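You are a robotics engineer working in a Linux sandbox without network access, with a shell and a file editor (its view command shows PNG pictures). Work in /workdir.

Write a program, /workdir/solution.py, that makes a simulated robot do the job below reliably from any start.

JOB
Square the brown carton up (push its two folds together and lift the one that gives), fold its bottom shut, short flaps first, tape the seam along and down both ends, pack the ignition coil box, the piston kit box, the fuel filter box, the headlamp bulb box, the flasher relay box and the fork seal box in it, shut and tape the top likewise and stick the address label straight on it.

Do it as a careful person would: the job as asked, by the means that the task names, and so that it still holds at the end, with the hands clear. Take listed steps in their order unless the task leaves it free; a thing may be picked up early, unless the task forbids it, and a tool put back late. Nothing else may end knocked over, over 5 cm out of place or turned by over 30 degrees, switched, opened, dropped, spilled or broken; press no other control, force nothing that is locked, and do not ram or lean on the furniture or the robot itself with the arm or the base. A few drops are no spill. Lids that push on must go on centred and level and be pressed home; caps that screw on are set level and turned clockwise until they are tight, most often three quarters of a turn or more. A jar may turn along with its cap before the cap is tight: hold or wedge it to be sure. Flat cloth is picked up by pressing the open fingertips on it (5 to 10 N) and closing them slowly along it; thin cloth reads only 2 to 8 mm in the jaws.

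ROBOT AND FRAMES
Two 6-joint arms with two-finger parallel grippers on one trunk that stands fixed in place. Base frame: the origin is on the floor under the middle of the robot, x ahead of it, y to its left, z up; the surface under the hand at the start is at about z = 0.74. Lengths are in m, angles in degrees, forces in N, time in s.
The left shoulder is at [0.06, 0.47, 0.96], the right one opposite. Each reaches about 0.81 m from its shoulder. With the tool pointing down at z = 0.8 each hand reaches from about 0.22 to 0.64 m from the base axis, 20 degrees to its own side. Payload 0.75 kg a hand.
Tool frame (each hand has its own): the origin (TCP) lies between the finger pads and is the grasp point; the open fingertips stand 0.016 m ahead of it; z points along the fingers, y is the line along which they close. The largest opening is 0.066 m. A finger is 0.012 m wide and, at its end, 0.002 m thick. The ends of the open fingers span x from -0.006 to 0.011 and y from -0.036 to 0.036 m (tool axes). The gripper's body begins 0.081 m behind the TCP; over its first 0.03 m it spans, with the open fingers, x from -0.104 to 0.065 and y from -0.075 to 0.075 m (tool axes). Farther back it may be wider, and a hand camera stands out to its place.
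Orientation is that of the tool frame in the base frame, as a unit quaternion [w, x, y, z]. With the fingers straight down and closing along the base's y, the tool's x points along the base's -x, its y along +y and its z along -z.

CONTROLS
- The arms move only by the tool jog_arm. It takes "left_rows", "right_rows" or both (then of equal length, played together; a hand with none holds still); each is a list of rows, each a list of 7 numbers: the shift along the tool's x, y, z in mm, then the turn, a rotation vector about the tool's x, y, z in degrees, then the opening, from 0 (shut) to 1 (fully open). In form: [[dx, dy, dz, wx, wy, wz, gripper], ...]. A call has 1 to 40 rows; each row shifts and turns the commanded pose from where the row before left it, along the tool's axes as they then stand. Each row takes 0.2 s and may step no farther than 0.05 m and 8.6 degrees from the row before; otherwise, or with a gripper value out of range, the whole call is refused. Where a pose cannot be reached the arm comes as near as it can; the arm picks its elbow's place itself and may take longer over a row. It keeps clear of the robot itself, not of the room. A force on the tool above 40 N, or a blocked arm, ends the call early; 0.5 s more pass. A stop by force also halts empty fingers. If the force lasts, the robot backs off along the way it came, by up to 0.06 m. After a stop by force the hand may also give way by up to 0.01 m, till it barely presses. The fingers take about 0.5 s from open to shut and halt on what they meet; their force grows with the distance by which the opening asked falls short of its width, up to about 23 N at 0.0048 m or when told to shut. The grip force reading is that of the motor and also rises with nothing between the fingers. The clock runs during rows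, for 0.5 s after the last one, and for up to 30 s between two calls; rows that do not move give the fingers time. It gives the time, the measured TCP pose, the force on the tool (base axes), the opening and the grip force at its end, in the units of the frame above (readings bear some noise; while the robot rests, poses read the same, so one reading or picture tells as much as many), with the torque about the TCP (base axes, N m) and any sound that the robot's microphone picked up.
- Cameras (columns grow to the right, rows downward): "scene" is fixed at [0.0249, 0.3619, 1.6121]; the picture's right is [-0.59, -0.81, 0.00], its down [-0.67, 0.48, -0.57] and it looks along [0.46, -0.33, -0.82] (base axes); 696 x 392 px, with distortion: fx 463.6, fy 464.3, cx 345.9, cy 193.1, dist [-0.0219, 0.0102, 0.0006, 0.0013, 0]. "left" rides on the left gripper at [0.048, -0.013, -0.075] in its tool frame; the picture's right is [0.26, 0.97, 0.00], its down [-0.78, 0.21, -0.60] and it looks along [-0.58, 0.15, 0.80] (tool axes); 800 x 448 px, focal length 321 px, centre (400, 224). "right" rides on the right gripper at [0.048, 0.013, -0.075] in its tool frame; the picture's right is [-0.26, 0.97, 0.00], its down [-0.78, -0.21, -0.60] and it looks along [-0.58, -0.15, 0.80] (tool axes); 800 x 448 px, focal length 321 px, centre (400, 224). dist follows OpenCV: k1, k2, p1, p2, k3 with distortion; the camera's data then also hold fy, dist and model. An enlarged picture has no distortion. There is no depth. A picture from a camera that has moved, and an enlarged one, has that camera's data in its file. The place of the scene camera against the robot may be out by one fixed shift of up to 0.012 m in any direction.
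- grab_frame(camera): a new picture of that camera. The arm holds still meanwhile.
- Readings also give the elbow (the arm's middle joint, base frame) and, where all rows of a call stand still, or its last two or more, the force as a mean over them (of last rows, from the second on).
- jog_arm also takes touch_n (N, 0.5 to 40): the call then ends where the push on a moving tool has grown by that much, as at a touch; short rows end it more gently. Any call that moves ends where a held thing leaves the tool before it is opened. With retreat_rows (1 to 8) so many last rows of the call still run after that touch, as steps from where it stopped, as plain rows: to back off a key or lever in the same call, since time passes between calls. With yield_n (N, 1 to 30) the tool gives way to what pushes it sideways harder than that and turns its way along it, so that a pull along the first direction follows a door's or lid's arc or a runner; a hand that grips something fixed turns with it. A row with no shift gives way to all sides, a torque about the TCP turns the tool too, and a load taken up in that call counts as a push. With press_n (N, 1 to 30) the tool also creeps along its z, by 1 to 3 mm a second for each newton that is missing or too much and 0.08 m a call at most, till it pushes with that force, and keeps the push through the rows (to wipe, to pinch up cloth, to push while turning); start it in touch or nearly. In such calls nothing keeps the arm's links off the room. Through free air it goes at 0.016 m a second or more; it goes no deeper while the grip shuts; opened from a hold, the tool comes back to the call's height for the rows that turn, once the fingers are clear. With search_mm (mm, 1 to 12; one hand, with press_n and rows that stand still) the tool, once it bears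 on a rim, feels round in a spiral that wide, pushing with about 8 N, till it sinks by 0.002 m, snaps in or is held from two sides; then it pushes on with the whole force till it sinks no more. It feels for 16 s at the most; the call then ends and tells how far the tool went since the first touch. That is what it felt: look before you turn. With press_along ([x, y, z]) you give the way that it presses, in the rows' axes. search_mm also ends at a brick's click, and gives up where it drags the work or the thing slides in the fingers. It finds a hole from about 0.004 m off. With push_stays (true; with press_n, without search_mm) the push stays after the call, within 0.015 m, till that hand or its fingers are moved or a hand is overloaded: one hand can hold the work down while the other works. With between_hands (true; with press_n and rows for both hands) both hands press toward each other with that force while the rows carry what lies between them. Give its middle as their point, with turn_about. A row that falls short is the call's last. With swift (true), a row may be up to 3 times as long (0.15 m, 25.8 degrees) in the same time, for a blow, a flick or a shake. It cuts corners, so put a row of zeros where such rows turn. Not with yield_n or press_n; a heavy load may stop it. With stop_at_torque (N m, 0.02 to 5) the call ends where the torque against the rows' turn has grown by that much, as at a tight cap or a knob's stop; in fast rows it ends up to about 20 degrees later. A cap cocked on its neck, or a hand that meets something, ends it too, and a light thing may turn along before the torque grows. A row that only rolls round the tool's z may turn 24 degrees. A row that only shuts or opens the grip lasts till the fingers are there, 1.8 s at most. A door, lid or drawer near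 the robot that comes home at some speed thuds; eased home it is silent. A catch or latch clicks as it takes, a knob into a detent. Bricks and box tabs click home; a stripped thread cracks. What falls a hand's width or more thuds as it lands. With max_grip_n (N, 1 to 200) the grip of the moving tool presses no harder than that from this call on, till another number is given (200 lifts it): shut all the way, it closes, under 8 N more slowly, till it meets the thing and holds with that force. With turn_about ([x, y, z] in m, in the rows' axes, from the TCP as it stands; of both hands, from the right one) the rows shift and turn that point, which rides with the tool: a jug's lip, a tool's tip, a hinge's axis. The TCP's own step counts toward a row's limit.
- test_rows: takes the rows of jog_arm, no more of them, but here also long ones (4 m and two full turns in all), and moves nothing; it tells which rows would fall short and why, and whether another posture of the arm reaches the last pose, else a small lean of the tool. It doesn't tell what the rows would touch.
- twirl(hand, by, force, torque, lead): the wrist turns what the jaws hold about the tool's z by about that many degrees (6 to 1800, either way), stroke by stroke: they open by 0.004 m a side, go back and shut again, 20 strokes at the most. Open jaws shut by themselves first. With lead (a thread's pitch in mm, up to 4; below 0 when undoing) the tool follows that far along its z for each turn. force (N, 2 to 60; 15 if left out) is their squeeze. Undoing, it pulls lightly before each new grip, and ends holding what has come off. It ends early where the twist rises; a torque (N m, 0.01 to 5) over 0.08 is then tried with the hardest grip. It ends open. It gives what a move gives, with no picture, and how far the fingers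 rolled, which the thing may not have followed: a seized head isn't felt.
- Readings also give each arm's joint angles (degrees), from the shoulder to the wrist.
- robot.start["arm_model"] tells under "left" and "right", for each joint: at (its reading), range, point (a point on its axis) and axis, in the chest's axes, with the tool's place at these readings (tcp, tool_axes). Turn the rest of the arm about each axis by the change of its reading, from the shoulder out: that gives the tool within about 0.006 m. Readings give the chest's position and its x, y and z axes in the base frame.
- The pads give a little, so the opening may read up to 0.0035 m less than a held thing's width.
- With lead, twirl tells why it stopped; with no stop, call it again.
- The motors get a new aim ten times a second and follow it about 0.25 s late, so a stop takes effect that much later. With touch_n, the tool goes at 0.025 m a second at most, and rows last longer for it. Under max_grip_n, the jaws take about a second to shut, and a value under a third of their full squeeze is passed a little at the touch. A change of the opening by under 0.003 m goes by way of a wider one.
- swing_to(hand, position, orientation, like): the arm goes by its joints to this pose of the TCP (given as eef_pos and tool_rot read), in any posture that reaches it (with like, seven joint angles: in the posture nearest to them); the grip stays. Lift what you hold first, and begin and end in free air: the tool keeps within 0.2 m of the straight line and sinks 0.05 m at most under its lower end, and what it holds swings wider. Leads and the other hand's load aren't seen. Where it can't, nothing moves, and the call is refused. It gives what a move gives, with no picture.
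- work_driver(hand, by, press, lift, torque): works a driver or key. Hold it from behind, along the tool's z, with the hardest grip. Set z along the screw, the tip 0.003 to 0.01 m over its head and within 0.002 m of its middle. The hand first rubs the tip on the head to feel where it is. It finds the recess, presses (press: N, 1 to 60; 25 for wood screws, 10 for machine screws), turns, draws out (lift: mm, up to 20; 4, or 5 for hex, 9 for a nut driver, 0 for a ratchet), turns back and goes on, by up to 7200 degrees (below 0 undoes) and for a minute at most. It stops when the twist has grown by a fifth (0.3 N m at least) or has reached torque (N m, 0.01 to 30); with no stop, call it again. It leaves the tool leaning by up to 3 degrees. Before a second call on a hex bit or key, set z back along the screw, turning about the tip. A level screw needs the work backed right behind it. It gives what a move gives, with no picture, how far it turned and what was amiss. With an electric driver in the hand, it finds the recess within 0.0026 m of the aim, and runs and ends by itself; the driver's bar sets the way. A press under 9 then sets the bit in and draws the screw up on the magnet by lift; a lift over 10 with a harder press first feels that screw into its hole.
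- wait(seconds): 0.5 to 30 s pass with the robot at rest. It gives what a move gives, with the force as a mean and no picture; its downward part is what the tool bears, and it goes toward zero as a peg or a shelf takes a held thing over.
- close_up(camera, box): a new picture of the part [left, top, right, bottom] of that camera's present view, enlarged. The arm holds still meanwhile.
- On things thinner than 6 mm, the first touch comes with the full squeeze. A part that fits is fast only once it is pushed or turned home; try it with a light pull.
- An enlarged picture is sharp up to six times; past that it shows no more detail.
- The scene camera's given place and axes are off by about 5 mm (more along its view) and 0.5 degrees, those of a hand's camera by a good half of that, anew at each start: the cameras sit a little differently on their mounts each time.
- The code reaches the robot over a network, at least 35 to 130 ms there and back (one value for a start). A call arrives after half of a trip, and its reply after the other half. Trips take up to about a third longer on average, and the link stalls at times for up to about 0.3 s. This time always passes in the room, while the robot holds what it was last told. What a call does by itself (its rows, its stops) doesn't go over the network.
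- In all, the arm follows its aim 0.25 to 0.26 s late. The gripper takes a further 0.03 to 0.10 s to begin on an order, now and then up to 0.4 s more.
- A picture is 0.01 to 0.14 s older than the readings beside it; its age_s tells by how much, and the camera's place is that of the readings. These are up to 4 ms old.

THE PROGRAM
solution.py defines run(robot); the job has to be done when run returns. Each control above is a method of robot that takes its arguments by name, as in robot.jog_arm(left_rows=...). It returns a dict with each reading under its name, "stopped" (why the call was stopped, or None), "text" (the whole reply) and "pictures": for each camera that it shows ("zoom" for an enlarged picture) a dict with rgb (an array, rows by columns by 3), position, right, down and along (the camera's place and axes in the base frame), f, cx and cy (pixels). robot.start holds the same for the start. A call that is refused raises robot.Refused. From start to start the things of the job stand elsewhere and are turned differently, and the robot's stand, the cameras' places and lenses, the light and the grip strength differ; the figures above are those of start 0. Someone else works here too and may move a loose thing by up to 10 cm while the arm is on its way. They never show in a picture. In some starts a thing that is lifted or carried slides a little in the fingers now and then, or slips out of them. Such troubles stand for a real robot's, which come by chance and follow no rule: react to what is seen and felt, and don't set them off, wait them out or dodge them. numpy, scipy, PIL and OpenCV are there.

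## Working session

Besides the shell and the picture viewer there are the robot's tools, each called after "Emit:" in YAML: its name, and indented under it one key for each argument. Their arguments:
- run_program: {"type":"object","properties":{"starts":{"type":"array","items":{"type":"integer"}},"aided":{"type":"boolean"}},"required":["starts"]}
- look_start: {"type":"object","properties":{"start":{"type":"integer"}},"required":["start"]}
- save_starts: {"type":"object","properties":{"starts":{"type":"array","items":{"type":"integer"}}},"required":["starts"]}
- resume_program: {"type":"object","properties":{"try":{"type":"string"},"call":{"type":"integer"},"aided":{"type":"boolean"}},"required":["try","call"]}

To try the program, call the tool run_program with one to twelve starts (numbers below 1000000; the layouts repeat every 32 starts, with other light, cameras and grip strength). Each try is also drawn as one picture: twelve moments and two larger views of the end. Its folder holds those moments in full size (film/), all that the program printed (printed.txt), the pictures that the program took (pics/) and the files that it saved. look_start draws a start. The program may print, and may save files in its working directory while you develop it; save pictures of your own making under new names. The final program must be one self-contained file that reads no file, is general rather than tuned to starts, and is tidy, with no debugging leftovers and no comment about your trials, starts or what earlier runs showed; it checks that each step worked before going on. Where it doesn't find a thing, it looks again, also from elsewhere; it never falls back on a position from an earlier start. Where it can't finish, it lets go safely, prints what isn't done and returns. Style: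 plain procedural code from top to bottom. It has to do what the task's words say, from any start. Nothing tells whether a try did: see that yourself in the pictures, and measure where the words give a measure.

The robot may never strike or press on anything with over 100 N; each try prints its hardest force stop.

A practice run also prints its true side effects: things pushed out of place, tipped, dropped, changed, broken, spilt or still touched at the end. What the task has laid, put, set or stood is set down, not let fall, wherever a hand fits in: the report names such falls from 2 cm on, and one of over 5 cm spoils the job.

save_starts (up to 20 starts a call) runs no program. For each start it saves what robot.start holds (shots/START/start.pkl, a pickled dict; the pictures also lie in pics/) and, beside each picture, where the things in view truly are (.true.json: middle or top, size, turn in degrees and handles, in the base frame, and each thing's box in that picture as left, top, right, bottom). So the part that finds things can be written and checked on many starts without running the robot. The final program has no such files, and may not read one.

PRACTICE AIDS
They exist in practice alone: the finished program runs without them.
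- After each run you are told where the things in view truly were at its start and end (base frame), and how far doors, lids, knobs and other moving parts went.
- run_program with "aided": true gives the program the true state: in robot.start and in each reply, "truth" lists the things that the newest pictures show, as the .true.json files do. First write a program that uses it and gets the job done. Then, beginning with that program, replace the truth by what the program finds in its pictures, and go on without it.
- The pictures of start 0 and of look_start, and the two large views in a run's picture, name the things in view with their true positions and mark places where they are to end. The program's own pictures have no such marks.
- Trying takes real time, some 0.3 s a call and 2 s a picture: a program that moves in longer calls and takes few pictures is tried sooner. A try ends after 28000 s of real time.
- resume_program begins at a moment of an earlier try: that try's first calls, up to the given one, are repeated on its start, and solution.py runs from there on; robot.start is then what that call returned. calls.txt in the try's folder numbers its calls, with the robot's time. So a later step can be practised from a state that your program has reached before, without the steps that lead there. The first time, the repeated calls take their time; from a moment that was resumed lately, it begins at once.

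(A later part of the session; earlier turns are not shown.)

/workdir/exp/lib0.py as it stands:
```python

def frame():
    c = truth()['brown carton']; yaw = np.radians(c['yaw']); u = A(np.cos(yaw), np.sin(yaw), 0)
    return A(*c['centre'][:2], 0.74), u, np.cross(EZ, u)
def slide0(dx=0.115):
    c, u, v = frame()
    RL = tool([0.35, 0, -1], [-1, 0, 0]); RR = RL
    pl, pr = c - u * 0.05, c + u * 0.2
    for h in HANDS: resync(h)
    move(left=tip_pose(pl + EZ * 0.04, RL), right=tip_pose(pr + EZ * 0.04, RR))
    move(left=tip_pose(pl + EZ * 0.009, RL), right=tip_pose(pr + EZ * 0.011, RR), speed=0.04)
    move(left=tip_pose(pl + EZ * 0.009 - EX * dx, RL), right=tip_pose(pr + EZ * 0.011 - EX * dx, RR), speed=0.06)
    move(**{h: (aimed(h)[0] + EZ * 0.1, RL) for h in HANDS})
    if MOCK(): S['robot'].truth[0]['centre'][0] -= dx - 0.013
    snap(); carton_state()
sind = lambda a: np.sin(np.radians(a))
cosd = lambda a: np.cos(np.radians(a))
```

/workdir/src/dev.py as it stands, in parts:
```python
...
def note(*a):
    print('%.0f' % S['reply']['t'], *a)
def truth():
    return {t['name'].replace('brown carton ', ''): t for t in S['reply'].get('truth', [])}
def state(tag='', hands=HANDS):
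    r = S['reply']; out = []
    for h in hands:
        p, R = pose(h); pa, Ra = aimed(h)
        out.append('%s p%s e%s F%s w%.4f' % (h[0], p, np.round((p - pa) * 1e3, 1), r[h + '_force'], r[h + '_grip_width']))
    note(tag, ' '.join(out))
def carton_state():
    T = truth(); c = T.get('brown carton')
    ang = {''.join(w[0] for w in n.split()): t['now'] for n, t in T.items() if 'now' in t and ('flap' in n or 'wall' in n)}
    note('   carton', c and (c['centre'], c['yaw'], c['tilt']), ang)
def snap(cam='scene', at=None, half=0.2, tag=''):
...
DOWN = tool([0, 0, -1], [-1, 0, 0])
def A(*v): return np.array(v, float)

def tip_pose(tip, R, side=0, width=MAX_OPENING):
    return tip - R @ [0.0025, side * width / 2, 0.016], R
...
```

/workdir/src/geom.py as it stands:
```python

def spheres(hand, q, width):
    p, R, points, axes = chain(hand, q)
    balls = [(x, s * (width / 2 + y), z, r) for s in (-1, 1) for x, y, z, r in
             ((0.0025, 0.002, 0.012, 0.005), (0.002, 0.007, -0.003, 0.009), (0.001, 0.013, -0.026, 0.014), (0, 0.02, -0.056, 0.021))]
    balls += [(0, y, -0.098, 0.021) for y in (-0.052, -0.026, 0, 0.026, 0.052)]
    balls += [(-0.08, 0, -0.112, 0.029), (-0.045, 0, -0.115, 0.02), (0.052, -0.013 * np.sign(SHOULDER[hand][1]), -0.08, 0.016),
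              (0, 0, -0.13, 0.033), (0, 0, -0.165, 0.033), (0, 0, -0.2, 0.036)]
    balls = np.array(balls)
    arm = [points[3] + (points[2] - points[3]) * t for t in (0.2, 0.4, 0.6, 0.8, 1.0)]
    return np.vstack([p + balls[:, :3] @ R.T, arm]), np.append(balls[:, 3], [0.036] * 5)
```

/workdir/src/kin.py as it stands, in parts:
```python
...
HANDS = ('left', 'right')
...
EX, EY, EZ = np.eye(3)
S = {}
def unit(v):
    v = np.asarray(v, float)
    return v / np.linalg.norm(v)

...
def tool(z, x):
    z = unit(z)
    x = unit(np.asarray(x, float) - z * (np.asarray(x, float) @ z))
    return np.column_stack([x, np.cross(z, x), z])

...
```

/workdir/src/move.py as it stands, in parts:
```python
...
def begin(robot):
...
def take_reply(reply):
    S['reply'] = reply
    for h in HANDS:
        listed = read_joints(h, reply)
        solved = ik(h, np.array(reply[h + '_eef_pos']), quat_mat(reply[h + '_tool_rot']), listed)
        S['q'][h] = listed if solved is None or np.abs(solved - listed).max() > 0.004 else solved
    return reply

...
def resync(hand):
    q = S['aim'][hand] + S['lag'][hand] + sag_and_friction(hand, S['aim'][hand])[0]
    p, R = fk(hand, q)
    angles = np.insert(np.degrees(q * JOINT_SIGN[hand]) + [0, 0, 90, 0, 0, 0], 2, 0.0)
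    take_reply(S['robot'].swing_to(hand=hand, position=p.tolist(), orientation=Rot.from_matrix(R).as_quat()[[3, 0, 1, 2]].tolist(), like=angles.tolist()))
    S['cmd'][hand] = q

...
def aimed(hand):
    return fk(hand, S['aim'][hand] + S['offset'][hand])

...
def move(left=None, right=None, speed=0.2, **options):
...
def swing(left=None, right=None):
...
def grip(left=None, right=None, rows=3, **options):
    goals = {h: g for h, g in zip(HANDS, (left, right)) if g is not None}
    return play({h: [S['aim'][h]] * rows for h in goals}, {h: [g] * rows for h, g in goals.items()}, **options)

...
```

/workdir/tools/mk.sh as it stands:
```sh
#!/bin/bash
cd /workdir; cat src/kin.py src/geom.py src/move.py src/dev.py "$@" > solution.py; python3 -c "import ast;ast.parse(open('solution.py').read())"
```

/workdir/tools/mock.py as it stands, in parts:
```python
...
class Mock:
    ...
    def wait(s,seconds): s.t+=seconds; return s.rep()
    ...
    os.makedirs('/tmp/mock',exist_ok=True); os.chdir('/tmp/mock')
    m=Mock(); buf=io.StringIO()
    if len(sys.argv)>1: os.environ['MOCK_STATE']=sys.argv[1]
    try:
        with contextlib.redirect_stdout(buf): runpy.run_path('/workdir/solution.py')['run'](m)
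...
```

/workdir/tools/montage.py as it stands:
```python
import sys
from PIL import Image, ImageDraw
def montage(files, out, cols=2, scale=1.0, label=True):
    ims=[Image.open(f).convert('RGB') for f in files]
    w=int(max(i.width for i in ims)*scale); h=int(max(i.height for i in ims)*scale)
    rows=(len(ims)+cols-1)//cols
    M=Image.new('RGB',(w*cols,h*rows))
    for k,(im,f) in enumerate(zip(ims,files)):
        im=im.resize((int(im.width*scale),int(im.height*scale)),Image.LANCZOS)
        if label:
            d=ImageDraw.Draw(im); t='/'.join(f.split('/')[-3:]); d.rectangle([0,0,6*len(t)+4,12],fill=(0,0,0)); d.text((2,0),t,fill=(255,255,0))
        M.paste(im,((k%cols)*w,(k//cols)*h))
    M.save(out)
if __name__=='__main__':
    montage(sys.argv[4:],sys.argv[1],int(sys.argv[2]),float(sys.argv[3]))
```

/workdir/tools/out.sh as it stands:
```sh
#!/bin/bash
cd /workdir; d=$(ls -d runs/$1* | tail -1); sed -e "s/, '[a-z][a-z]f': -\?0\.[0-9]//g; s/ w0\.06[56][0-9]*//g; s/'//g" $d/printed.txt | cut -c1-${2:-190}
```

View /workdir/start0/pics/000_scene.png

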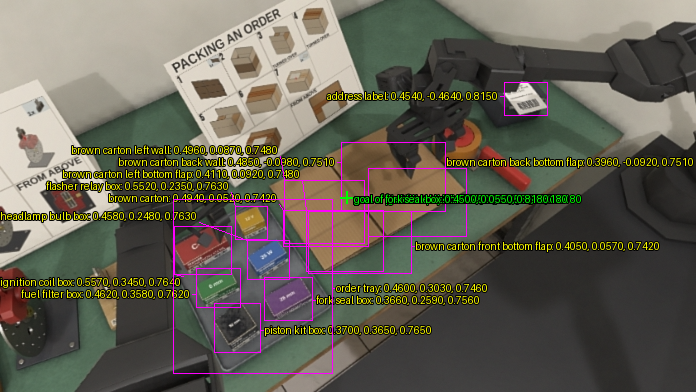

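```bash
cd /workdir && cat shots/0/pics/000_scene.true.json | python3 -c "
import json,sys
d=json.load(sys.stdin)
for k,v in d.items():
    if k!='things': print(k,str(v)[:400])
for t in d['things']: print(t)
"; ls runs; tools/out.sh 023
```

```text
time_s 0.0
{'name': 'brown carton', 'centre': [0.494, 0.052, 0.742], 'size': [0.22, 0.101, 0.004], 'yaw': -93.0, 'tilt': 0, 'foot_top_z': [0.74, 0.743], 'box': [283, 210, 368, 246]}
{'name': 'ignition coil box', 'centre': [0.557, 0.345, 0.764], 'size': [0.095, 0.05, 0.04], 'yaw': -90.0, 'tilt': 0, 'foot_top_z': [0.744, 0.784], 'box': [174, 226, 231, 274]}
{'name': 'brown carton inside', 'top': [0.45, 0.055, 0.818], 'size': [0.208, 0.138], 'yaw': -93.0}
{'name': 'piston kit box', 'centre': [0.37, 0.365, 0.765], 'size': [0.058, 0.055, 0.042], 'yaw': -88.0, 'tilt': 0, 'foot_top_z': [0.744, 0.786], 'box': [214, 303, 260, 352]}
{'name': 'fuel filter box', 'centre': [0.462, 0.358, 0.762], 'size': [0.07, 0.036, 0.036], 'yaw': -95.0, 'tilt': 0, 'foot_top_z': [0.744, 0.78], 'box': [196, 268, 240, 307]}
{'name': 'headlamp bulb box', 'centre': [0.458, 0.248, 0.763], 'size': [0.068, 0.038, 0.038], 'yaw': -89.0, 'tilt': 0, 'foot_top_z': [0.744, 0.782], 'box': [247, 240, 289, 279]}
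{'name': 'flasher relay box', 'centre': [0.552, 0.235, 0.763], 'size': [0.05, 0.04, 0.038], 'yaw': -96.0, 'tilt': 0, 'foot_top_z': [0.744, 0.782], 'box': [235, 206, 267, 239]}
{'name': 'fork seal box', 'centre': [0.366, 0.259, 0.756], 'size': [0.08, 0.044, 0.024], 'yaw': -94.0, 'tilt': 0, 'foot_top_z': [0.744, 0.768], 'box': [264, 277, 312, 320]}
{'name': 'address label', 'centre': [0.454, -0.464, 0.815], 'size': [0.076, 0.114, 0.0], 'yaw': -107.0, 'tilt': 0, 'foot_top_z': [0.814, 0.816], 'box': [504, 82, 547, 115]}
{'name': 'brown carton back bottom flap', 'centre': [0.396, -0.092, 0.751], 'handles': [[0.364, -0.126, 0.751]], 'moves': 'turns', 'axis': [-0.06, -1.0, 0.0], 'pivot': [0.434, -0.095, 0.751], 'now': 0.0, 'shut_open': [90.0, 0.0], 'box': [368, 168, 466, 236]}
{'name': 'order tray', 'centre': [0.46, 0.303, 0.746], 'size': [0.23, 0.3, 0.012], 'yaw': -92.0, 'tilt': 0, 'foot_top_z': [0.74, 0.752], 'box': [173, 199, 332, 373]}
{'name': 'brown carton front bottom flap', 'centre': [0.405, 0.057, 0.742], 'handles': [[0.378, 0.095, 0.742]], 'moves': 'turns', 'axis': [0.06, 1.0, 0.0], 'pivot': [0.444, 0.055, 0.742], 'now': 0.0, 'shut_open': [90.0, 0.0], 'box': [308, 211, 411, 273]}
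{'name': 'brown carton left bottom flap', 'centre': [0.411, 0.092, 0.748], 'handles': [[0.38, 0.07, 0.749]], 'moves': 'turns', 'axis': [-0.06, -1.0, 0.03], 'pivot': [0.45, 0.09, 0.748], 'now': 0.0, 'shut_open': [90.0, 0.0], 'box': [306, 210, 383, 271]}
{'name': 'new pad pin', 'centre': [0.537, 0.508, 0.766], 'size': [0.012, 0.012, 0.063], 'yaw': 35.0, 'tilt': 90, 'foot_top_z': [0.76, 0.772]}
{'name': 'brown carton back wall', 'centre': [0.485, -0.098, 0.751], 'moves': 'turns', 'axis': [-1.0, 0.06, 0.0], 'pivot': [0.478, -0.207, 0.749], 'now': 178.0, 'shut_open': [90.0, 0.0], 'box': [341, 142, 445, 211]}
{'name': 'brown carton left wall', 'centre': [0.496, 0.087, 0.748], 'moves': 'turns', 'axis': [-1.0, 0.06, 0.0], 'pivot': [0.492, 0.012, 0.749], 'now': 2.0, 'shut_open': [90.0, 0.0], 'box': [284, 180, 364, 243]}
003_start0
004_start0
005_start0
006_start0
006_start1
006_start3
006_start5
007_start0
008_start0
009_start0
009_start3
010_start0
010_start3
011_start0
012_start0
012_start3
013_start0
014_start0
015_start0
016_start0
017_start0
018_start0
019_start0
020_start0
021_start0
022_start0
023_start0
5 above l p[0.495 0.093 0.795] e[-1.1  0.6 -1.2] F[-4.8, 4.5, 1.0] r p[ 0.357 -0.063  0.865] e[-0.6  0.   0.2] F[1.4, 4.3, -2.4]
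[ 71.675  31.463   7.417 -66.169  55.181  25.916]
8 low l p[0.497 0.09  0.77 ] e[ 1.2 -1.4  7.2] F[-3.2, 3.4, 11.1] r p[ 0.363 -0.064  0.782] e[ 1.3 -0.  -0.2] F[-1.7, -2.8, 1.8]
8    carton ([0.495, 0.051, 0.742], -94.0, 0) {lw: 2.0, bw: 178.0}
10 in l p[0.497 0.09  0.77 ] e[ 1.3 -1.5  7.2] F[-3.4, 3.9, 13.0] r p[ 0.38  -0.064  0.782] e[0.7 0.2 0.1] F[-2.3, -3.6, 1.7]
10    carton ([0.495, 0.051, 0.742], -94.0, 0) {lw: 2.0, bw: 178.0}
12 30 l p[0.499 0.09  0.771] e[ 3.2 -2.3  8. ] F[-2.6, 2.4, 10.7] r p[ 0.386 -0.067  0.805] e[ -4.4  -2.3 -10. ] F[-2.3, -1.4, -9.2]
12    carton ([0.498, 0.05, 0.743], -93.0, 1) {lw: 2.0, bbf: -14.5}
15 90 l p[0.512 0.102 0.771] e[15.6 10.3  8.1] F[2.7, 3.7, 8.8] r p[ 0.441 -0.07   0.841] e[-5.9 -2.  -7.7] F[-7.6, -7.9, -0.6]
15    carton ([0.512, 0.064, 0.743], -83.0, 1) {lw: 2.0, bbf: -45.8, ltf: -1.3, ftf: 1.4}
17    carton ([0.509, 0.064, 0.742], -84.0, 0) {lw: 2.0, ltf: -1.1, ftf: 1.2, bbf: -19.8}
28 root l p[ 0.408 -0.022  0.763] e[-0.2 -1.1  0.1] F[-1.6, 5.2, 1.2] w0.0002 r p[ 0.407 -0.188  0.786] e[-2.1  2.2 -0. ] F[-0.7, 1.9, 4.0]
28    carton ([0.521, 0.064, 0.742], -84.0, 0) {fbf: -0.0, bbf: -19.8, bw: 178.0, lw: 2.0}
30 pressed l p[ 0.41  -0.024  0.758] e[ 2.1 -3.2  5.8] F[-2.0, 5.7, 5.9] w0.0002 r p[ 0.407 -0.189  0.772] e[-2.1  1.6 -0.1] F[-0.1, 1.0, 4.2]
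30    carton ([0.521, 0.064, 0.742], -84.0, 0) {fbf: -0.0, bbf: -19.8, bw: 178.0, lw: 2.0}
32 under l p[ 0.411 -0.025  0.758] e[ 2.7 -3.8  5.8] F[-1.1, 3.1, 5.8] w0.0002 r p[ 0.41  -0.166  0.771] e[ 0.  -0.2 -0.4] F[-2.2, -2.7, 1.6]
33 lift 5 l p[ 0.411 -0.025  0.757] e[ 2.8 -3.9  5.8] F[-1.5, 3.2, 5.6] w0.0002 r p[ 0.411 -0.163  0.782] e[0.5 0.7 0.2] F[0.8, -0.1, -2.5]
33    carton ([0.522, 0.063, 0.742], -84.0, 0) {rbf: -0.1, bbf: -19.8, bw: 178.0, lw: 2.0}
34 lift 10 l p[ 0.411 -0.025  0.757] e[ 2.8 -4.   5.8] F[-1.4, 2.7, 4.9] w0.0002 r p[ 0.41  -0.163  0.793] e[-0.  -0.3 -1. ] F[-0.4, -1.3, -2.6]
34    carton ([0.522, 0.063, 0.742], -84.0, 0) {rbf: -0.1, bbf: -19.8, bw: 178.0, lw: 2.0}
36 lift 15 l p[ 0.411 -0.025  0.757] e[ 2.8 -4.   5.7] F[-1.9, 1.9, 5.8] w0.0002 r p[ 0.409 -0.16   0.804] e[-0.9 -0.1 -1.1] F[0.4, -1.5, -2.6]
36    carton ([0.522, 0.063, 0.742], -84.0, 0) {bbf: -19.8, bw: 178.0, lw: 2.0}
37 lift 20 l p[ 0.411 -0.025  0.757] e[ 2.9 -4.1  5.7] F[-2.2, 2.2, 5.2] w0.0002 r p[ 0.41  -0.156  0.817] e[-0.4  0.  -0.6] F[-0.6, -0.4, -3.1]
37    carton ([0.522, 0.063, 0.742], -84.0, 0) {bbf: -19.8, bw: 178.0, lw: 2.0}
39 lift 30 l p[ 0.411 -0.025  0.757] e[ 2.9 -4.2  5.7] F[-2.1, 2.7, 6.9] w0.0002 r p[ 0.41  -0.146  0.839] e[-0.9  0.1 -0.2] F[1.0, -0.2, -2.6]
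39    carton ([0.522, 0.063, 0.742], -84.0, 0) {bbf: -19.8, bw: 178.0, lw: 2.0}
43 out l p[ 0.349 -0.018  0.789] e[ 0.4 -0.1 -1.6] F[1.2, -4.3, -4.3] w0.0002 r p[ 0.411 -0.145  0.84 ] e[-0.3  0.8  1.1] F[1.1, 0.4, -1.7]
43    carton ([0.522, 0.063, 0.742], -84.0, 0) {bbf: -19.8, bw: 178.0, lw: 2.0}
46 release l p[ 0.349 -0.017  0.79 ] e[ 0.3  0.5 -0.8] F[2.1, -5.3, -3.1] w0.0002 r p[ 0.41  -0.187  0.899] e[ 1.1 -1.  -0.1] F[-0.1, 0.3, -3.2]
46    carton ([0.522, 0.063, 0.742], -84.0, 0) {fbf: -0.0, bbf: -19.8, bw: 178.0, lw: 2.0}
51    carton ([0.522, 0.063, 0.742], -84.0, 0) {fbf: -0.0, bbf: -19.8, bw: 178.0, lw: 2.0}
```

```bash
cd /workdir && for d in runs/00[3-9]* ; do echo $d: $(ls $d | tr '\n' ' ' | cut -c1-400); done; cat exp/e1.py
```

```text
runs/003_start0: calls.txt film film.png pics printed.txt solution.py
runs/004_start0: calls.txt film film.png pics printed.txt solution.py
runs/005_start0: calls.txt film film.png pics printed.txt solution.py
runs/006_start0: ba.pkl cal.pkl calls.txt film film.png pics printed.txt solution.py
runs/006_start1: ba.pkl cal.pkl calls.txt film film.png pics printed.txt solution.py
runs/006_start3: ba.pkl cal.pkl calls.txt film film.png pics printed.txt solution.py
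runs/006_start5: ba.pkl cal.pkl calls.txt film film.png pics printed.txt solution.py
runs/007_start0: calls.txt film film.png pics printed.txt s01_.jpg s02_.jpg s03_.jpg s04_.jpg s05_.jpg s06_.jpg s07_.jpg s08_.jpg s09_.jpg solution.py
runs/008_start0: calls.txt film film.png pics printed.txt s01_.jpg s02_.jpg s03_.jpg s04_.jpg s05_.jpg s06_.jpg s07_.jpg solution.py
runs/009_start0: calls.txt film film.png lag.pkl pics printed.txt solution.py
runs/009_start3: calls.txt film film.png lag.pkl pics printed.txt solution.py

def tip_pose(tip, R, side=0, width=MAX_OPENING):
    return tip - R @ [0.0025, side * width / 2, 0.016], R
def run(robot):
    begin0(robot)
    c = A(0.494, 0.052, 0.74); yaw = np.radians(-93.2); u = A(np.cos(yaw), np.sin(yaw), 0); v = np.cross(EZ, u)
    lf = c - u * 0.112; hinge = c + u * 0.11; rf = c + u * 0.263
    th = np.radians(22)
    RL = tool(u * np.sin(th) - EZ * np.cos(th), -u)
    RR = tool(-u * np.sin(th) - EZ * np.cos(th), -v)
    side = int(np.sign(RR[:, 1] @ u))
    L = lambda d, z: tip_pose(lf + u * d + EZ * z, RL)
    Rr = lambda p: tip_pose(p, RR, side)
    move(left=L(-0.012, 0.1), right=Rr(rf + u * 0.01 + EZ * 0.1)); state('above')
    move(left=L(-0.012, 0.02), right=Rr(rf + u * 0.01 + EZ * 0.02)); state('near')
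    settle('left', 'right'); state('settled')
    snap(at=hinge, half=0.25); snap('left'); snap('right')
    move(left=L(-0.012, -0.015), speed=0.02, touch_n=3); state('touch l'); print(S['reply']['text'][-400:])
    grip(left=1); state('zero rows')
    p, R = pose('left'); move(left=(p + EZ * 0.02, R)); state('up20'); print(np.degrees(S['cmd']['left'] - S['q']['left']))
    move(right=Rr(rf + u * 0.01 - EZ * 0.015), speed=0.02, touch_n=3); state('touch r')
    p, R = pose('right'); print('tip', p + R @ [0.0025, side * 0.033, 0.016]); move(right=(p + EZ * 0.02, R)); state('up20'); print(np.degrees(S['cmd']['right'] - S['q']['right']))
    move(left=L(-0.012, 0.003), right=Rr(rf + u * 0.01 + EZ * 0.002), speed=0.05); state('low')
    move(left=L(-0.005, 0.003), right=Rr(rf - u * 0.006 + EZ * 0.002), speed=0.02); state('push'); snap(at=hinge, half=0.25); carton_state()
    for a0, a1 in ((0, 10), (10, 30), (30, 60), (60, 90)):
        move(right=[Rr(hinge + 0.143 * (u * np.cos(a) + EZ * np.sin(a)) + u * 0.004 * np.sin(a)) for a in np.radians(np.linspace(a0, a1, 5)[1:])], speed=0.05)
        state('arc %d' % a1); snap(at=hinge, half=0.25); carton_state()
    p, R = pose('right'); move(right=[(p + u * 0.03, R), (p + u * 0.06 + EZ * 0.06, R)], speed=0.05); state('release'); snap(at=hinge, half=0.25); carton_state()
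    take_reply(robot.wait(seconds=5)); carton_state()
```

```bash
cd /workdir && ls runs/003_start0/pics runs/004_start0/pics runs/005_start0/pics | grep -v json | tr '\n' ' '; cat runs/005_start0/calls.txt | cut -c1-120 | head -40; python3 - <<'E'
import json,glob,pickle
for s in (0,1,3,5):
    st=pickle.load(open(f'/workdir/shots/{s}/start.pkl','rb'))
    print(s, st['left_eef_pos'], st['right_eef_pos'])
    seen=set()
    for f in glob.glob(f'/workdir/shots/{s}/pics/*.true.json'):
        for t in json.load(open(f))['things']:
            if t['name'] in('red tape gun','address label','brown carton') and t['name'] not in seen:
                seen.add(t['name']); t.pop('box',0); print('  ',t)
E
```

```text
runs/003_start0/pics: 000_left.png 000_right.png 000_scene.png 003_right.png 006_right.png 007_scene.png 008_zoom.png 009_zoom.png 011_right.png 013_right.png  runs/004_start0/pics: 000_left.png 000_right.png 000_scene.png 003_zoom.png 004_zoom.png 005_zoom.png 006_zoom.png 010_right.png 011_zoom.png 016_right.png 017_zoom.png 019_right.png 020_zoom.png  runs/005_start0/pics: 000_left.png 000_right.png 000_scene.png 029_right.png 032_right.png 033_scene.png 035_right.png 1 0.8 s jog_arm
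2 1.6 s jog_arm
3 2.4 s jog_arm
4 3.3 s jog_arm
5 4.1 s jog_arm
6 4.9 s jog_arm
7 5.7 s jog_arm
8 6.5 s jog_arm
9 7.3 s jog_arm
10 8.2 s jog_arm
11 9.0 s jog_arm
12 9.8 s jog_arm
13 10.6 s jog_arm
14 11.4 s jog_arm
15 12.6 s jog_arm
16 13.8 s jog_arm
17 15.1 s jog_arm
18 16.5 s jog_arm
19 16.6 s test_rows
20 16.7 s test_rows
21 18.7 s jog_arm
22 20.5 s jog_arm
23 23.5 s jog_arm
24 25.6 s jog_arm
25 25.8 s grab_frame
26 28.8 s jog_arm
27 28.9 s grab_frame
28 29.0 s grab_frame
29 30.4 s jog_arm
30 30.5 s grab_frame
0 [0.4228, 0.3604, 0.9868] [0.3517, -0.0275, 0.9851]
   {'name': 'brown carton', 'centre': [0.494, 0.052, 0.742], 'size': [0.22, 0.101, 0.004], 'yaw': -93.0, 'tilt': 0, 'foot_top_z': [0.74, 0.743]}
   {'name': 'address label', 'centre': [0.454, -0.464, 0.815], 'size': [0.076, 0.114, 0.0], 'yaw': -107.0, 'tilt': 0, 'foot_top_z': [0.814, 0.816]}
1 [0.4031, 0.308, 1.0337] [0.2829, -0.0571, 1.0762]
   {'name': 'brown carton', 'centre': [0.46, 0.05, 0.742], 'size': [0.22, 0.101, 0.004], 'yaw': -90.0, 'tilt': 0, 'foot_top_z': [0.74, 0.743]}
   {'name': 'address label', 'centre': [0.538, -0.474, 0.815], 'size': [0.076, 0.114, 0.0], 'yaw': -98.0, 'tilt': 0, 'foot_top_z': [0.814, 0.816]}
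3 [0.464, 0.3803, 0.9923] [0.2813, -0.0635, 0.9503]
   {'name': 'brown carton', 'centre': [0.426, 0.034, 0.742], 'size': [0.22, 0.101, 0.004], 'yaw': -91.0, 'tilt': 0, 'foot_top_z': [0.74, 0.743]}
   {'name': 'address label', 'centre': [0.415, -0.481, 0.815], 'size': [0.076, 0.114, 0.0], 'yaw': -84.0, 'tilt': 0, 'foot_top_z': [0.814, 0.816]}
5 [0.4366, 0.3826, 0.9857] [0.2877, -0.0246, 1.0414]
   {'name': 'brown carton', 'centre': [0.41, 0.05, 0.742], 'size': [0.22, 0.101, 0.004], 'yaw': -90.0, 'tilt': 0, 'foot_top_z': [0.74, 0.743]}
   {'name': 'address label', 'centre': [0.455, -0.461, 0.815], 'size': [0.076, 0.114, 0.0], 'yaw': -93.0, 'tilt': 0, 'foot_top_z': [0.814, 0.816]}
```

```bash
cd /workdir && python3 tools/montage.py view/a.png 2 1.0 runs/004_start0/pics/010_right.png runs/004_start0/pics/011_zoom.png runs/004_start0/pics/016_right.png runs/004_start0/pics/017_zoom.png runs/004_start0/pics/019_right.png runs/004_start0/pics/020_zoom.png
```

```text
(no output)
```

View /workdir/view/a.png

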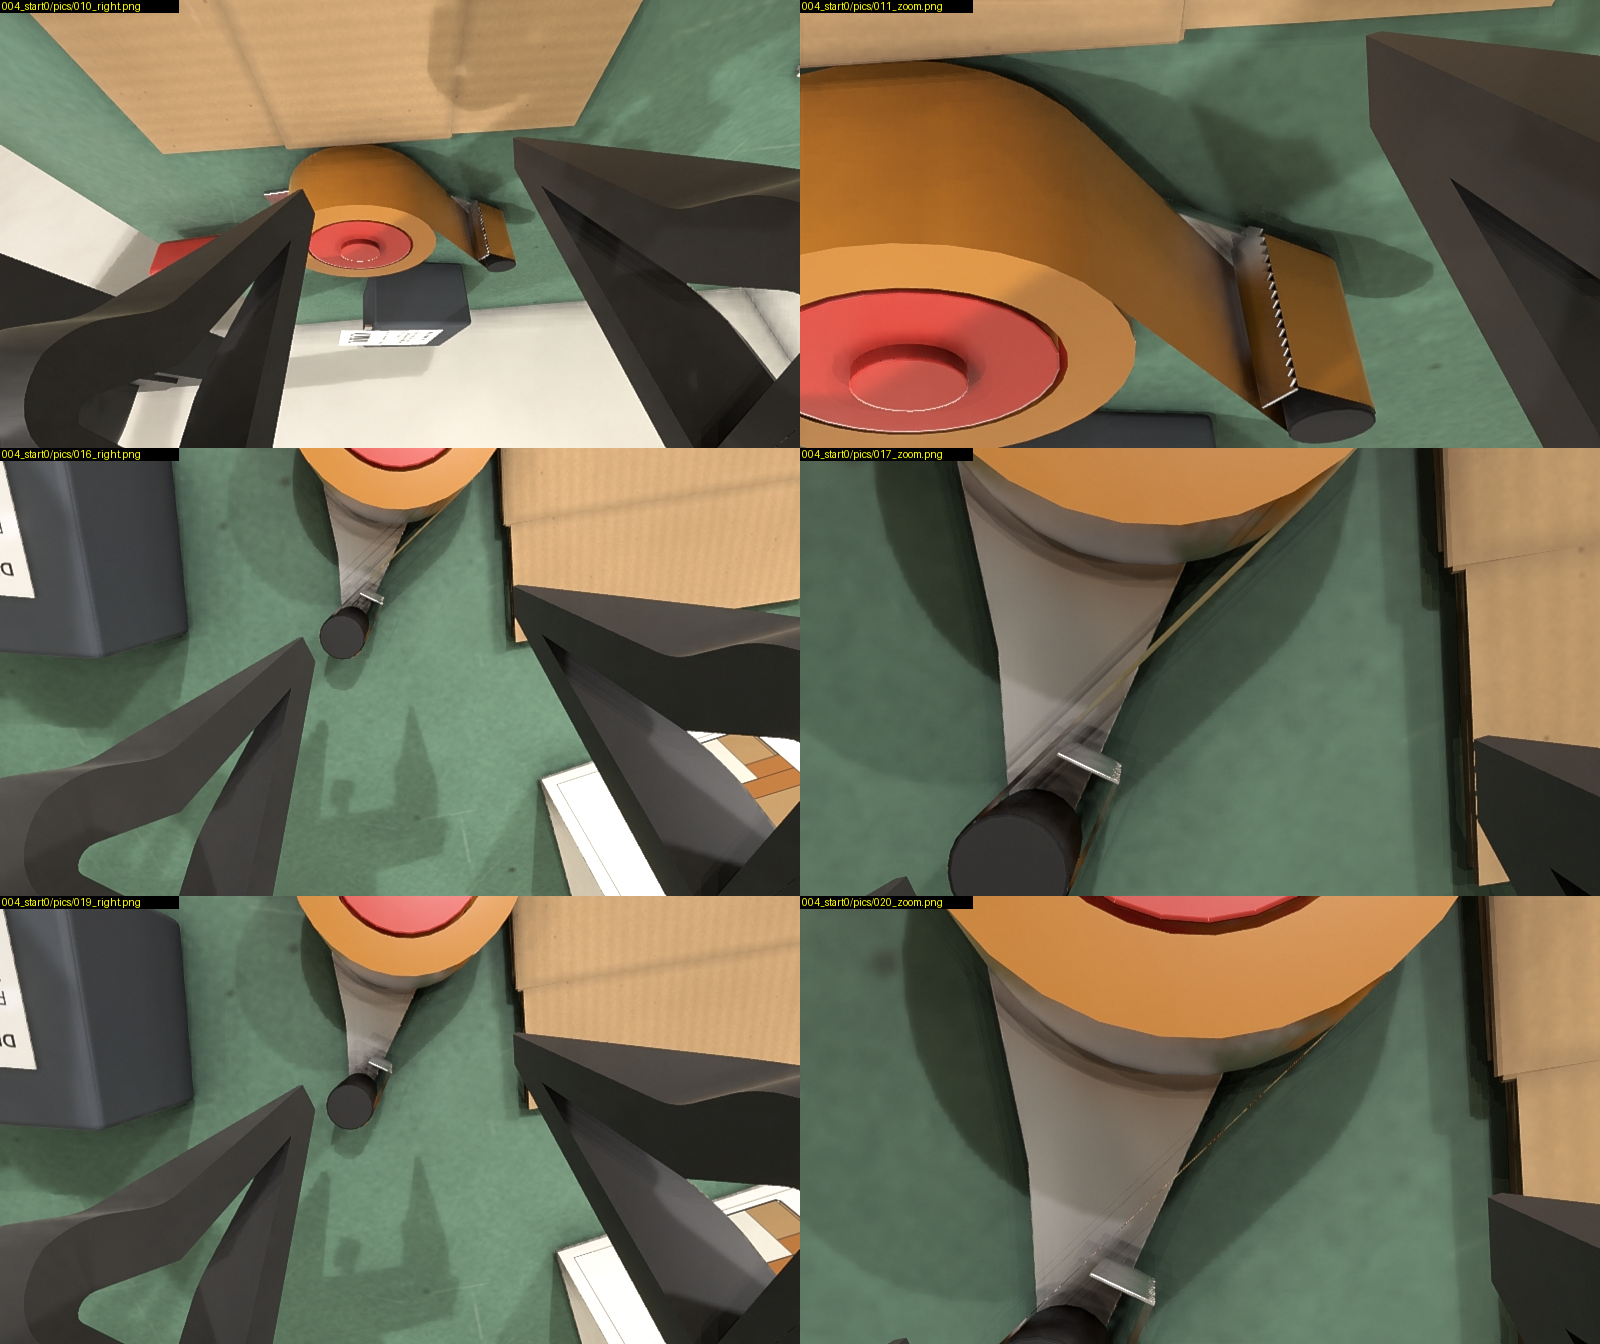

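```bash
cd /workdir && python3 tools/montage.py view/a.png 2 0.9 runs/003_start0/pics/003_right.png runs/003_start0/pics/006_right.png runs/003_start0/pics/011_right.png runs/003_start0/pics/013_right.png; python3 - <<'E'
import json,glob
for s in range(20):
    seen=set()
    for f in glob.glob(f'/workdir/shots/{s}/pics/*.true.json'):
        for t in json.load(open(f))['things']:
            if 'tape' in t['name'] and t['name'] not in seen:
                seen.add(t['name']); t.pop('box',0); print(s,t)
E
```

```text
(no output)
```

View /workdir/view/a.png

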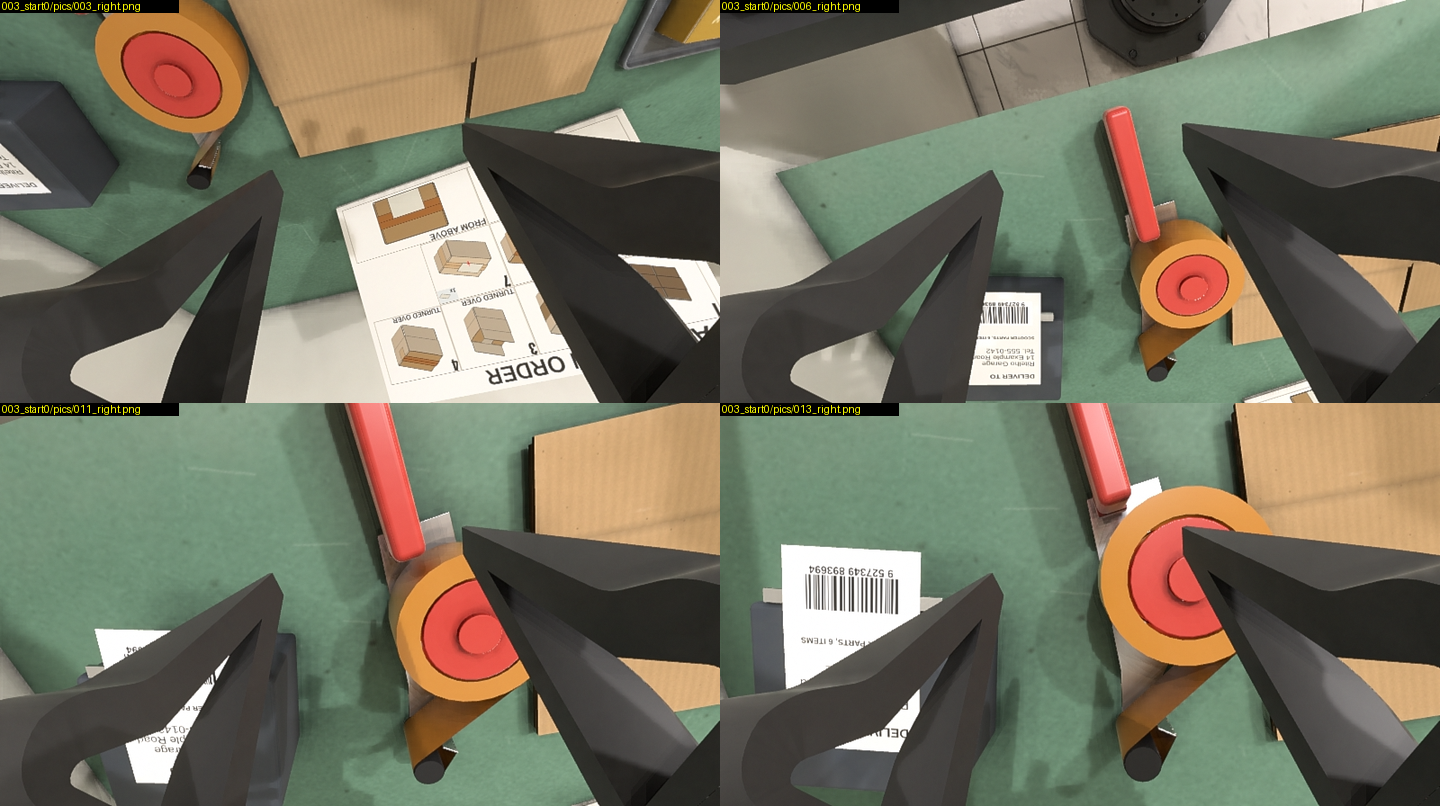

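```bash
cd /workdir && cat >> src/dev.py <<'E'
KNOWN = {0: ([0.4228, 0.3604], [0.79, -0.74, 0.79, -1.81, -1.32, -2.49], [-1.49, -0.45, 0.18, 4.81, -1.11, -3.25]),
         1: ([0.4031, 0.308], [-0.87, 0, 0, 1.39, -0.86, -5], [0.15, -0.13, 0.18, -1.67, 0.46, -0.65]),
         3: ([0.464, 0.3803], [0, 0, 0, 0.06, -0.22, 0.68], [-1.09, -0.14, -0.25, 2.64, 0, 0.52]),
         5: ([0.4366, 0.3826], [0.47, -0.73, 0.25, -1.63, -0.5, 2.86], [-0.16, -0.29, -0.38, 0.04, 1.12, -1.37])}
def begin_known(robot, start=None):
    begin(robot)
    k = start if start is not None else min(KNOWN, key=lambda k: np.linalg.norm(A(*KNOWN[k][0]) - robot.start['left_eef_pos'][:2]))
    S['offset'] = {'left': np.radians(KNOWN[k][1]), 'right': np.radians(KNOWN[k][2])}
    for h in HANDS: resync(h)
    return k
def show(*names):
    T = truth()
    for n in names:
        for k, t in T.items():
            if n in k: note('  ', k, {a: b for a, b in t.items() if a not in ('name', 'box', 'size')})
E
cat > exp/e12.py <<'E'
def square_test():
    c, u, v = frame()
    P = lambda a, b, z: c + u * a + v * b + EZ * z
    hinge = P(0.11, 0, 0)
    RD = tool(v * cosd(42) - EZ * sind(42), -u)
    D = lambda a, b, z: tip_pose(P(a, b, z), RD, -int(np.sign(RD[2, 1])))
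    RH = tool(v * 0.1 - u * 0.25 - EZ, -v)
    move(right=tip_pose(P(0.215, 0.0, 0.06), RH), left=D(0.0, -0.14, 0.15))
    move(left=[D(0.125, -0.14, 0.09), D(0.125, -0.136, 0.03)], right=tip_pose(P(0.215, 0.0, 0.03), RH))
    move(left=D(0.125, -0.136, 0.007), right=tip_pose(P(0.215, 0.0, 0.011), RH), speed=0.03); state('low')
    move(left=D(0.125, -0.115, 0.007), speed=0.02); state('in')
    arc = lambda a: D(0.125, -0.0505 - 0.0755 * cosd(a) + 0.012 * cosd(42), 0.0087 + 0.0755 * sind(a) - 0.012 * sind(42))
    for a in (15, 30, 45, 60):
        move(left=[arc(a - 7), arc(a)], speed=0.03); state('flap %d' % a); carton_state()
    snap(at=hinge, half=0.2); carton_state()
    move(left=[arc(45), arc(30), D(0.125, -0.145, 0.035), D(0.11, -0.15, 0.12)], speed=0.08); snap(at=hinge, half=0.2); carton_state()
    c, u, v = frame()
    RP = tool(v * cosd(44) - EZ * sind(44), -v)
    H = lambda a, b, z: (P(a, b, z) - RP @ [0.008, 0, 0.016], RP, 0.55)
    tr = lambda th: tool(-u * sind(th) - EZ * cosd(th), -v)
    side = int(np.sign(tr(20)[:, 1] @ u))
    Rr = lambda p, th=20: tip_pose(p, tr(th), side)
    p, R = aimed('right')
    move(right=[(p + EZ * 0.04, R), Rr(P(0.272, -0.04, 0.04)), Rr(P(0.272, -0.04, 0.02))], left=[H(0.075, -0.15, 0.1), H(0.075, -0.145, 0.04)])
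    move(left=[H(0.075, -0.13, 0.012), H(0.075, -0.105, 0.008)], speed=0.05); state('root'); snap(at=hinge, half=0.2); carton_state()
    move(left=H(0.075, -0.105, -0.008), right=Rr(P(0.272, -0.04, 0.003)), speed=0.02); state('pressed'); carton_state()
    move(right=Rr(P(0.247, -0.04, 0.003)), speed=0.02); state('under')
    for a in (5, 10, 15, 20, 30, 40):
        move(right=Rr(P(0.11 + 0.146 * cosd(a) - 0.009, -0.04, 0.003 + 0.146 * sind(a))), speed=0.02); state('lift %d' % a); carton_state()
    snap(at=hinge, half=0.2); carton_state()
    for a in (20, 10):
        move(right=Rr(P(0.11 + 0.146 * cosd(a) - 0.009, -0.04, 0.003 + 0.146 * sind(a))), speed=0.03); state('back %d' % a); carton_state()
    p, R = aimed('right'); move(right=[(p + u * 0.04, R), (p + u * 0.04 + EZ * 0.06, R)], speed=0.05); state('release'); snap(at=hinge, half=0.2); carton_state()

def gun_pose():
    g = truth()['red tape gun']; h = A(*g['handles'][0]); yaw = np.radians(g['yaw'])
    return h, A(np.cos(yaw), np.sin(yaw), 0)
def gun_test(incline):
    c, u, v = frame()
    move(right=(A(0.33, -0.3, 0.93), tool([0.6, 0, -1], [-1, 0, 0])), left=(A(0.4, 0.2, 0.95), DOWN)); snap('right'); show('tape')
    h, f = gun_pose(); w = np.cross(EZ, f)
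    RG = tool(f * cosd(incline) - EZ * sind(incline), -f)
    g = h + f * 0.025 - EZ * 0.008
    move(right=[(g - RG[:, 2] * 0.07, RG), (g, RG)], speed=0.1); grip(right=0, rows=5); state('grip', ['right']); snap('right'); show('tape')
    G = np.column_stack([f, w, EZ]); roller = h + f * 0.233
    in_tool = RG.T @ (roller - g); RT = G.T @ RG
    def gun(p, Gn):
        R = Gn @ RT
        return p - R @ in_tool, R
    move(right=(g + EZ * 0.12, RG), speed=0.08); take_reply(S['robot'].wait(seconds=1)); state('lift', ['right']); snap('right'); show('tape'); snap(at=g + EZ * 0.1, half=0.25)
    m = unit([-0.5, 0.85, 0])
    def Gm(t):
        f = -EZ * cosd(t) - m * sind(t); w = -m * cosd(t) + EZ * sind(t)
        return np.column_stack([f, w, np.cross(f, w)])
    p0 = c + u * 0.2 + v * 0.05
    move(right=gun(p0 + EZ * 0.1, Gm(20)), speed=0.1); state('nose down', ['right']); snap('right'); show('tape'); snap(at=p0 + EZ * 0.1, half=0.25)
    RH = tool(u * 0.4 - EZ, -v)
    move(left=[tip_pose(c - u * 0.08 + EZ * 0.05, RH)]); move(left=tip_pose(c - u * 0.08 + EZ * 0.01, RH), speed=0.04)
    move(right=gun(p0 + EZ * 0.0, Gm(20)), speed=0.02, touch_n=2); state('touch', ['right']); snap('right'); show('tape')
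    p, R = aimed('right')
    move(right=(p - EZ * 0.003, R), speed=0.02); state('press', ['right'])
    for k in range(1, 5):
        move(right=(p - EZ * 0.003 + m * 0.02 * k, R), speed=0.03); state('draw', ['right']); show('tape')
    snap('right'); snap(at=p0 + EZ * 0.05, half=0.12); show('tape')
    for k in range(1, 3):
        move(right=(p + m * 0.08 + EZ * 0.02 * k, R), speed=0.03); state('raise', ['right'])
    snap('right'); snap(at=p0 + EZ * 0.05, half=0.12); show('tape')
    p1 = p + R @ in_tool + m * 0.08 + EZ * 0.04
    for t in (0, -20, -40):
        move(right=gun(p1, Gm(t)), speed=0.05); state('tilt %d' % t, ['right']); snap(at=p0 + EZ * 0.05, half=0.12); show('tape')
    snap('right')

def label_test():
    c, u, v = frame()
    t = truth()['address label']; yaw = np.radians(t['yaw']); l = A(-np.sin(yaw), np.cos(yaw), 0); s = np.cross(EZ, l)
    end = A(*t['centre']) - l * 0.057
    RL = tool(l * cosd(22) - EZ * sind(22), s)
    move(right=(A(0.36, -0.35, 0.97), tool([0.6, 0, -1], [-1, 0, 0])))
    swing(right=(end - l * 0.03 + EZ * 0.1, RL)); snap('right')
    T = lambda d, z=0: tip_pose(end + l * d + EZ * z, RL)
    move(right=T(-0.03), speed=0.08); grip(right=0.3); snap('right'); move(right=T(0.014, -0.002), speed=0.04); snap('right')
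    grip(right=0, rows=5); state('pinch', ['right']); snap('right'); show('label')
    for d, z in ((-0.01, 0.003), (-0.05, 0.01), (-0.09, 0.02)):
        move(right=T(d, z), speed=0.04); state('pull', ['right']); snap(at=end, half=0.1); show('label')
    move(right=T(-0.05, 0.12), speed=0.08); snap('right'); snap(at=end + EZ * 0.1, half=0.12); show('label')
    l2 = unit([0.5, 0.85, 0]); R2 = tool(l2 * cosd(45) - EZ * sind(45), np.cross(EZ, l2)); e2 = c + u * 0.21 - v * 0.04
    move(right=tip_pose(e2 + EZ * 0.15, R2)); snap('right'); snap(at=e2 + EZ * 0.1, half=0.12); show('label')
    for z in (0.08, 0.04, 0.02):
        move(right=tip_pose(e2 + EZ * z, R2), speed=0.04); snap(at=e2, half=0.12); show('label')
    grip(right=0.3); move(right=tip_pose(e2 + EZ * 0.025 - l2 * 0.04, R2), speed=0.03); snap(at=e2, half=0.12); show('label'); snap('right')

def run(robot):
    k = begin_known(robot)
    {0: square_test, 1: lambda: gun_test(45), 3: lambda: gun_test(90), 5: label_test}[k]()
E
python3 - <<'E'
import re
s=open('/workdir/tools/mock.py').read()
s=s.replace("m=Mock(); buf","m=Mock(int(sys.argv[1]) if len(sys.argv)>1 else 0); buf").replace("    if len(sys.argv)>1: os.environ['MOCK_STATE']=sys.argv[1]\n","")
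open('/workdir/tools/mock.py','w').write(s)
E
tools/mk.sh exp/lib0.py exp/e12.py; for s in 0 1 3 5; do python3 tools/mock.py $s; done
```

```text
mock ok, t=43
2    red tape gun {'centre': [0.425, -0.278, 0.769], 'yaw': 3.0, 'tilt': 0, 'handles': [[0.333, -0.301, 0.769]]}
7 grip r p[ 0.364 -0.296  0.765] e[5.7 3.8 3.5] F[0, 0, 0] w0.0200
7    red tape gun {'centre': [0.425, -0.278, 0.769], 'yaw': 3.0, 'tilt': 0, 'handles': [[0.333, -0.301, 0.769]]}
10 lift r p[ 0.363 -0.295  0.891] e[ 5.   4.6 10.2] F[0, 0, 0] w0.0200
10    red tape gun {'centre': [0.425, -0.278, 0.769], 'yaw': 3.0, 'tilt': 0, 'handles': [[0.333, -0.301, 0.769]]}

 1: lambda: gun_test(45), 3: lambda: gun_test(90), 5: label_test}[k]()
                                ~~~~~~~~^^^^
  File "/workdir/solution.py", line 381, in gun_test
    move(right=gun(p0 + EZ * 0.1, Gm(20)), speed=0.1); state('nose down', ['right']); snap('right'); show('tape'); snap(at=p0 + EZ * 0.1, half=0.25)
    ~~~~^^^^^^^^^^^^^^^^^^^^^^^^^^^^^^^^^^^^^^^^^^^^^
  File "/workdir/solution.py", line 211, in move
    return play({h: joint_path(h, poses[h]) for h in goals}, grips, **options)
                    ~~~~~~~~~~^^^^^^^^^^^^^
  File "/workdir/solution.py", line 152, in joint_path
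    raise ValueError('%s hand cannot reach %s %s %s' % (hand, np.round(p, 3), np.round(R.T, 2).tolist(), q if q is None else np.degrees(q).round()))
ValueError: right hand cannot reach [ 0.442 -0.153  0.986] [[-0.0, 0.98, 0.19], [0.71, -0.13, 0.69], [0.7, 0.14, -0.7]] [ 50.   8.  16. -47.  38. 176.]

2    red tape gun {'centre': [0.425, -0.278, 0.769], 'yaw': 3.0, 'tilt': 0, 'handles': [[0.333, -0.301, 0.769]]}
6 grip r p[ 0.358 -0.3    0.761] e[ 0.3 -0.3  0.3] F[0, 0, 0] w0.0200
6    red tape gun {'centre': [0.425, -0.278, 0.769], 'yaw': 3.0, 'tilt': 0, 'handles': [[0.333, -0.301, 0.769]]}
9 lift r p[ 0.363 -0.297  0.893] e[ 5.5  3.  11.8] F[0, 0, 0] w0.0200
9    red tape gun {'centre': [0.425, -0.278, 0.769], 'yaw': 3.0, 'tilt': 0, 'handles': [[0.333, -0.301, 0.769]]}

: lambda: gun_test(90), 5: label_test}[k]()
                                                         ~~~~~~~~^^^^
  File "/workdir/solution.py", line 381, in gun_test
    move(right=gun(p0 + EZ * 0.1, Gm(20)), speed=0.1); state('nose down', ['right']); snap('right'); show('tape'); snap(at=p0 + EZ * 0.1, half=0.25)
    ~~~~^^^^^^^^^^^^^^^^^^^^^^^^^^^^^^^^^^^^^^^^^^^^^
  File "/workdir/solution.py", line 211, in move
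    return play({h: joint_path(h, poses[h]) for h in goals}, grips, **options)
                    ~~~~~~~~~~^^^^^^^^^^^^^
  File "/workdir/solution.py", line 152, in joint_path
    raise ValueError('%s hand cannot reach %s %s %s' % (hand, np.round(p, 3), np.round(R.T, 2).tolist(), q if q is None else np.degrees(q).round()))
ValueError: right hand cannot reach [ 0.433 -0.125  1.017] [[-0.28, 0.45, 0.85], [0.61, -0.6, 0.52], [0.74, 0.66, -0.11]] [ 43.   7.  38. 183.  38. -33.]

 -0.1  6.6] F[0, 0, 0] w0.0200
14    address label {'centre': [0.455, -0.461, 0.815], 'yaw': -93.0, 'tilt': 0, 'foot_top_z': [0.814, 0.816]}
15 pull r p[ 0.332 -0.458  0.833] e[-1.4 -0.7  1.7] F[0, 0, 0] w0.0200
15    address label {'centre': [0.455, -0.461, 0.815], 'yaw': -93.0, 'tilt': 0, 'foot_top_z': [0.814, 0.816]}
17 pull r p[ 0.296 -0.454  0.843] e[2.7 0.9 1.9] F[0, 0, 0] w0.0200
17    address label {'centre': [0.455, -0.461, 0.815], 'yaw': -93.0, 'tilt': 0, 'foot_top_z': [0.814, 0.816]}

, 1: lambda: gun_test(45), 3: lambda: gun_test(90), 5: label_test}[k]()
    ~~~~~~~~~~~~~~~~~~~~~~~~~~~~~~~~~~~~~~~~~~~~~~~~~~~~~~~~~~~~~~~~~~~~~~~~~~~~~~~~~~~~^^
  File "/workdir/solution.py", line 410, in label_test
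    move(right=T(-0.05, 0.12), speed=0.08); snap('right'); snap(at=end + EZ * 0.1, half=0.12); show('label')
    ~~~~^^^^^^^^^^^^^^^^^^^^^^^^^^^^^^^^^^
  File "/workdir/solution.py", line 211, in move
    return play({h: joint_path(h, poses[h]) for h in goals}, grips, **options)
                    ~~~~~~~~~~^^^^^^^^^^^^^
  File "/workdir/solution.py", line 152, in joint_path
    raise ValueError('%s hand cannot reach %s %s %s' % (hand, np.round(p, 3), np.round(R.T, 2).tolist(), q if q is None else np.degrees(q).round()))
ValueError: right hand cannot reach [ 0.299 -0.455  0.855] [[0.05, 1.0, -0.0], [0.37, -0.02, 0.93], [0.93, -0.05, -0.37]] [ 24.  27.  89.  25. -91. 101.]
WARN call 2 {'right body': -12} | gun_test move(right=[(g - RG[:, 2] * 0.07, RG), (g, RG)], speed=0.1); grip(righ
WARN call 2 {'right q5': -6} | label_test swing(right=(end - l * 0.03 + EZ * 0.1, RL)); snap('right')
WARN call 8 {'right body': -18} | label_test move(right=T(d, z), speed=0.04); state('pull', ['right']); snap(at=end
WARN call 9 {'right body': -24, 'right limit': -1} | label_test move(right=T(d, z), speed=0.04); state('pull', ['right']); snap(at=end
```

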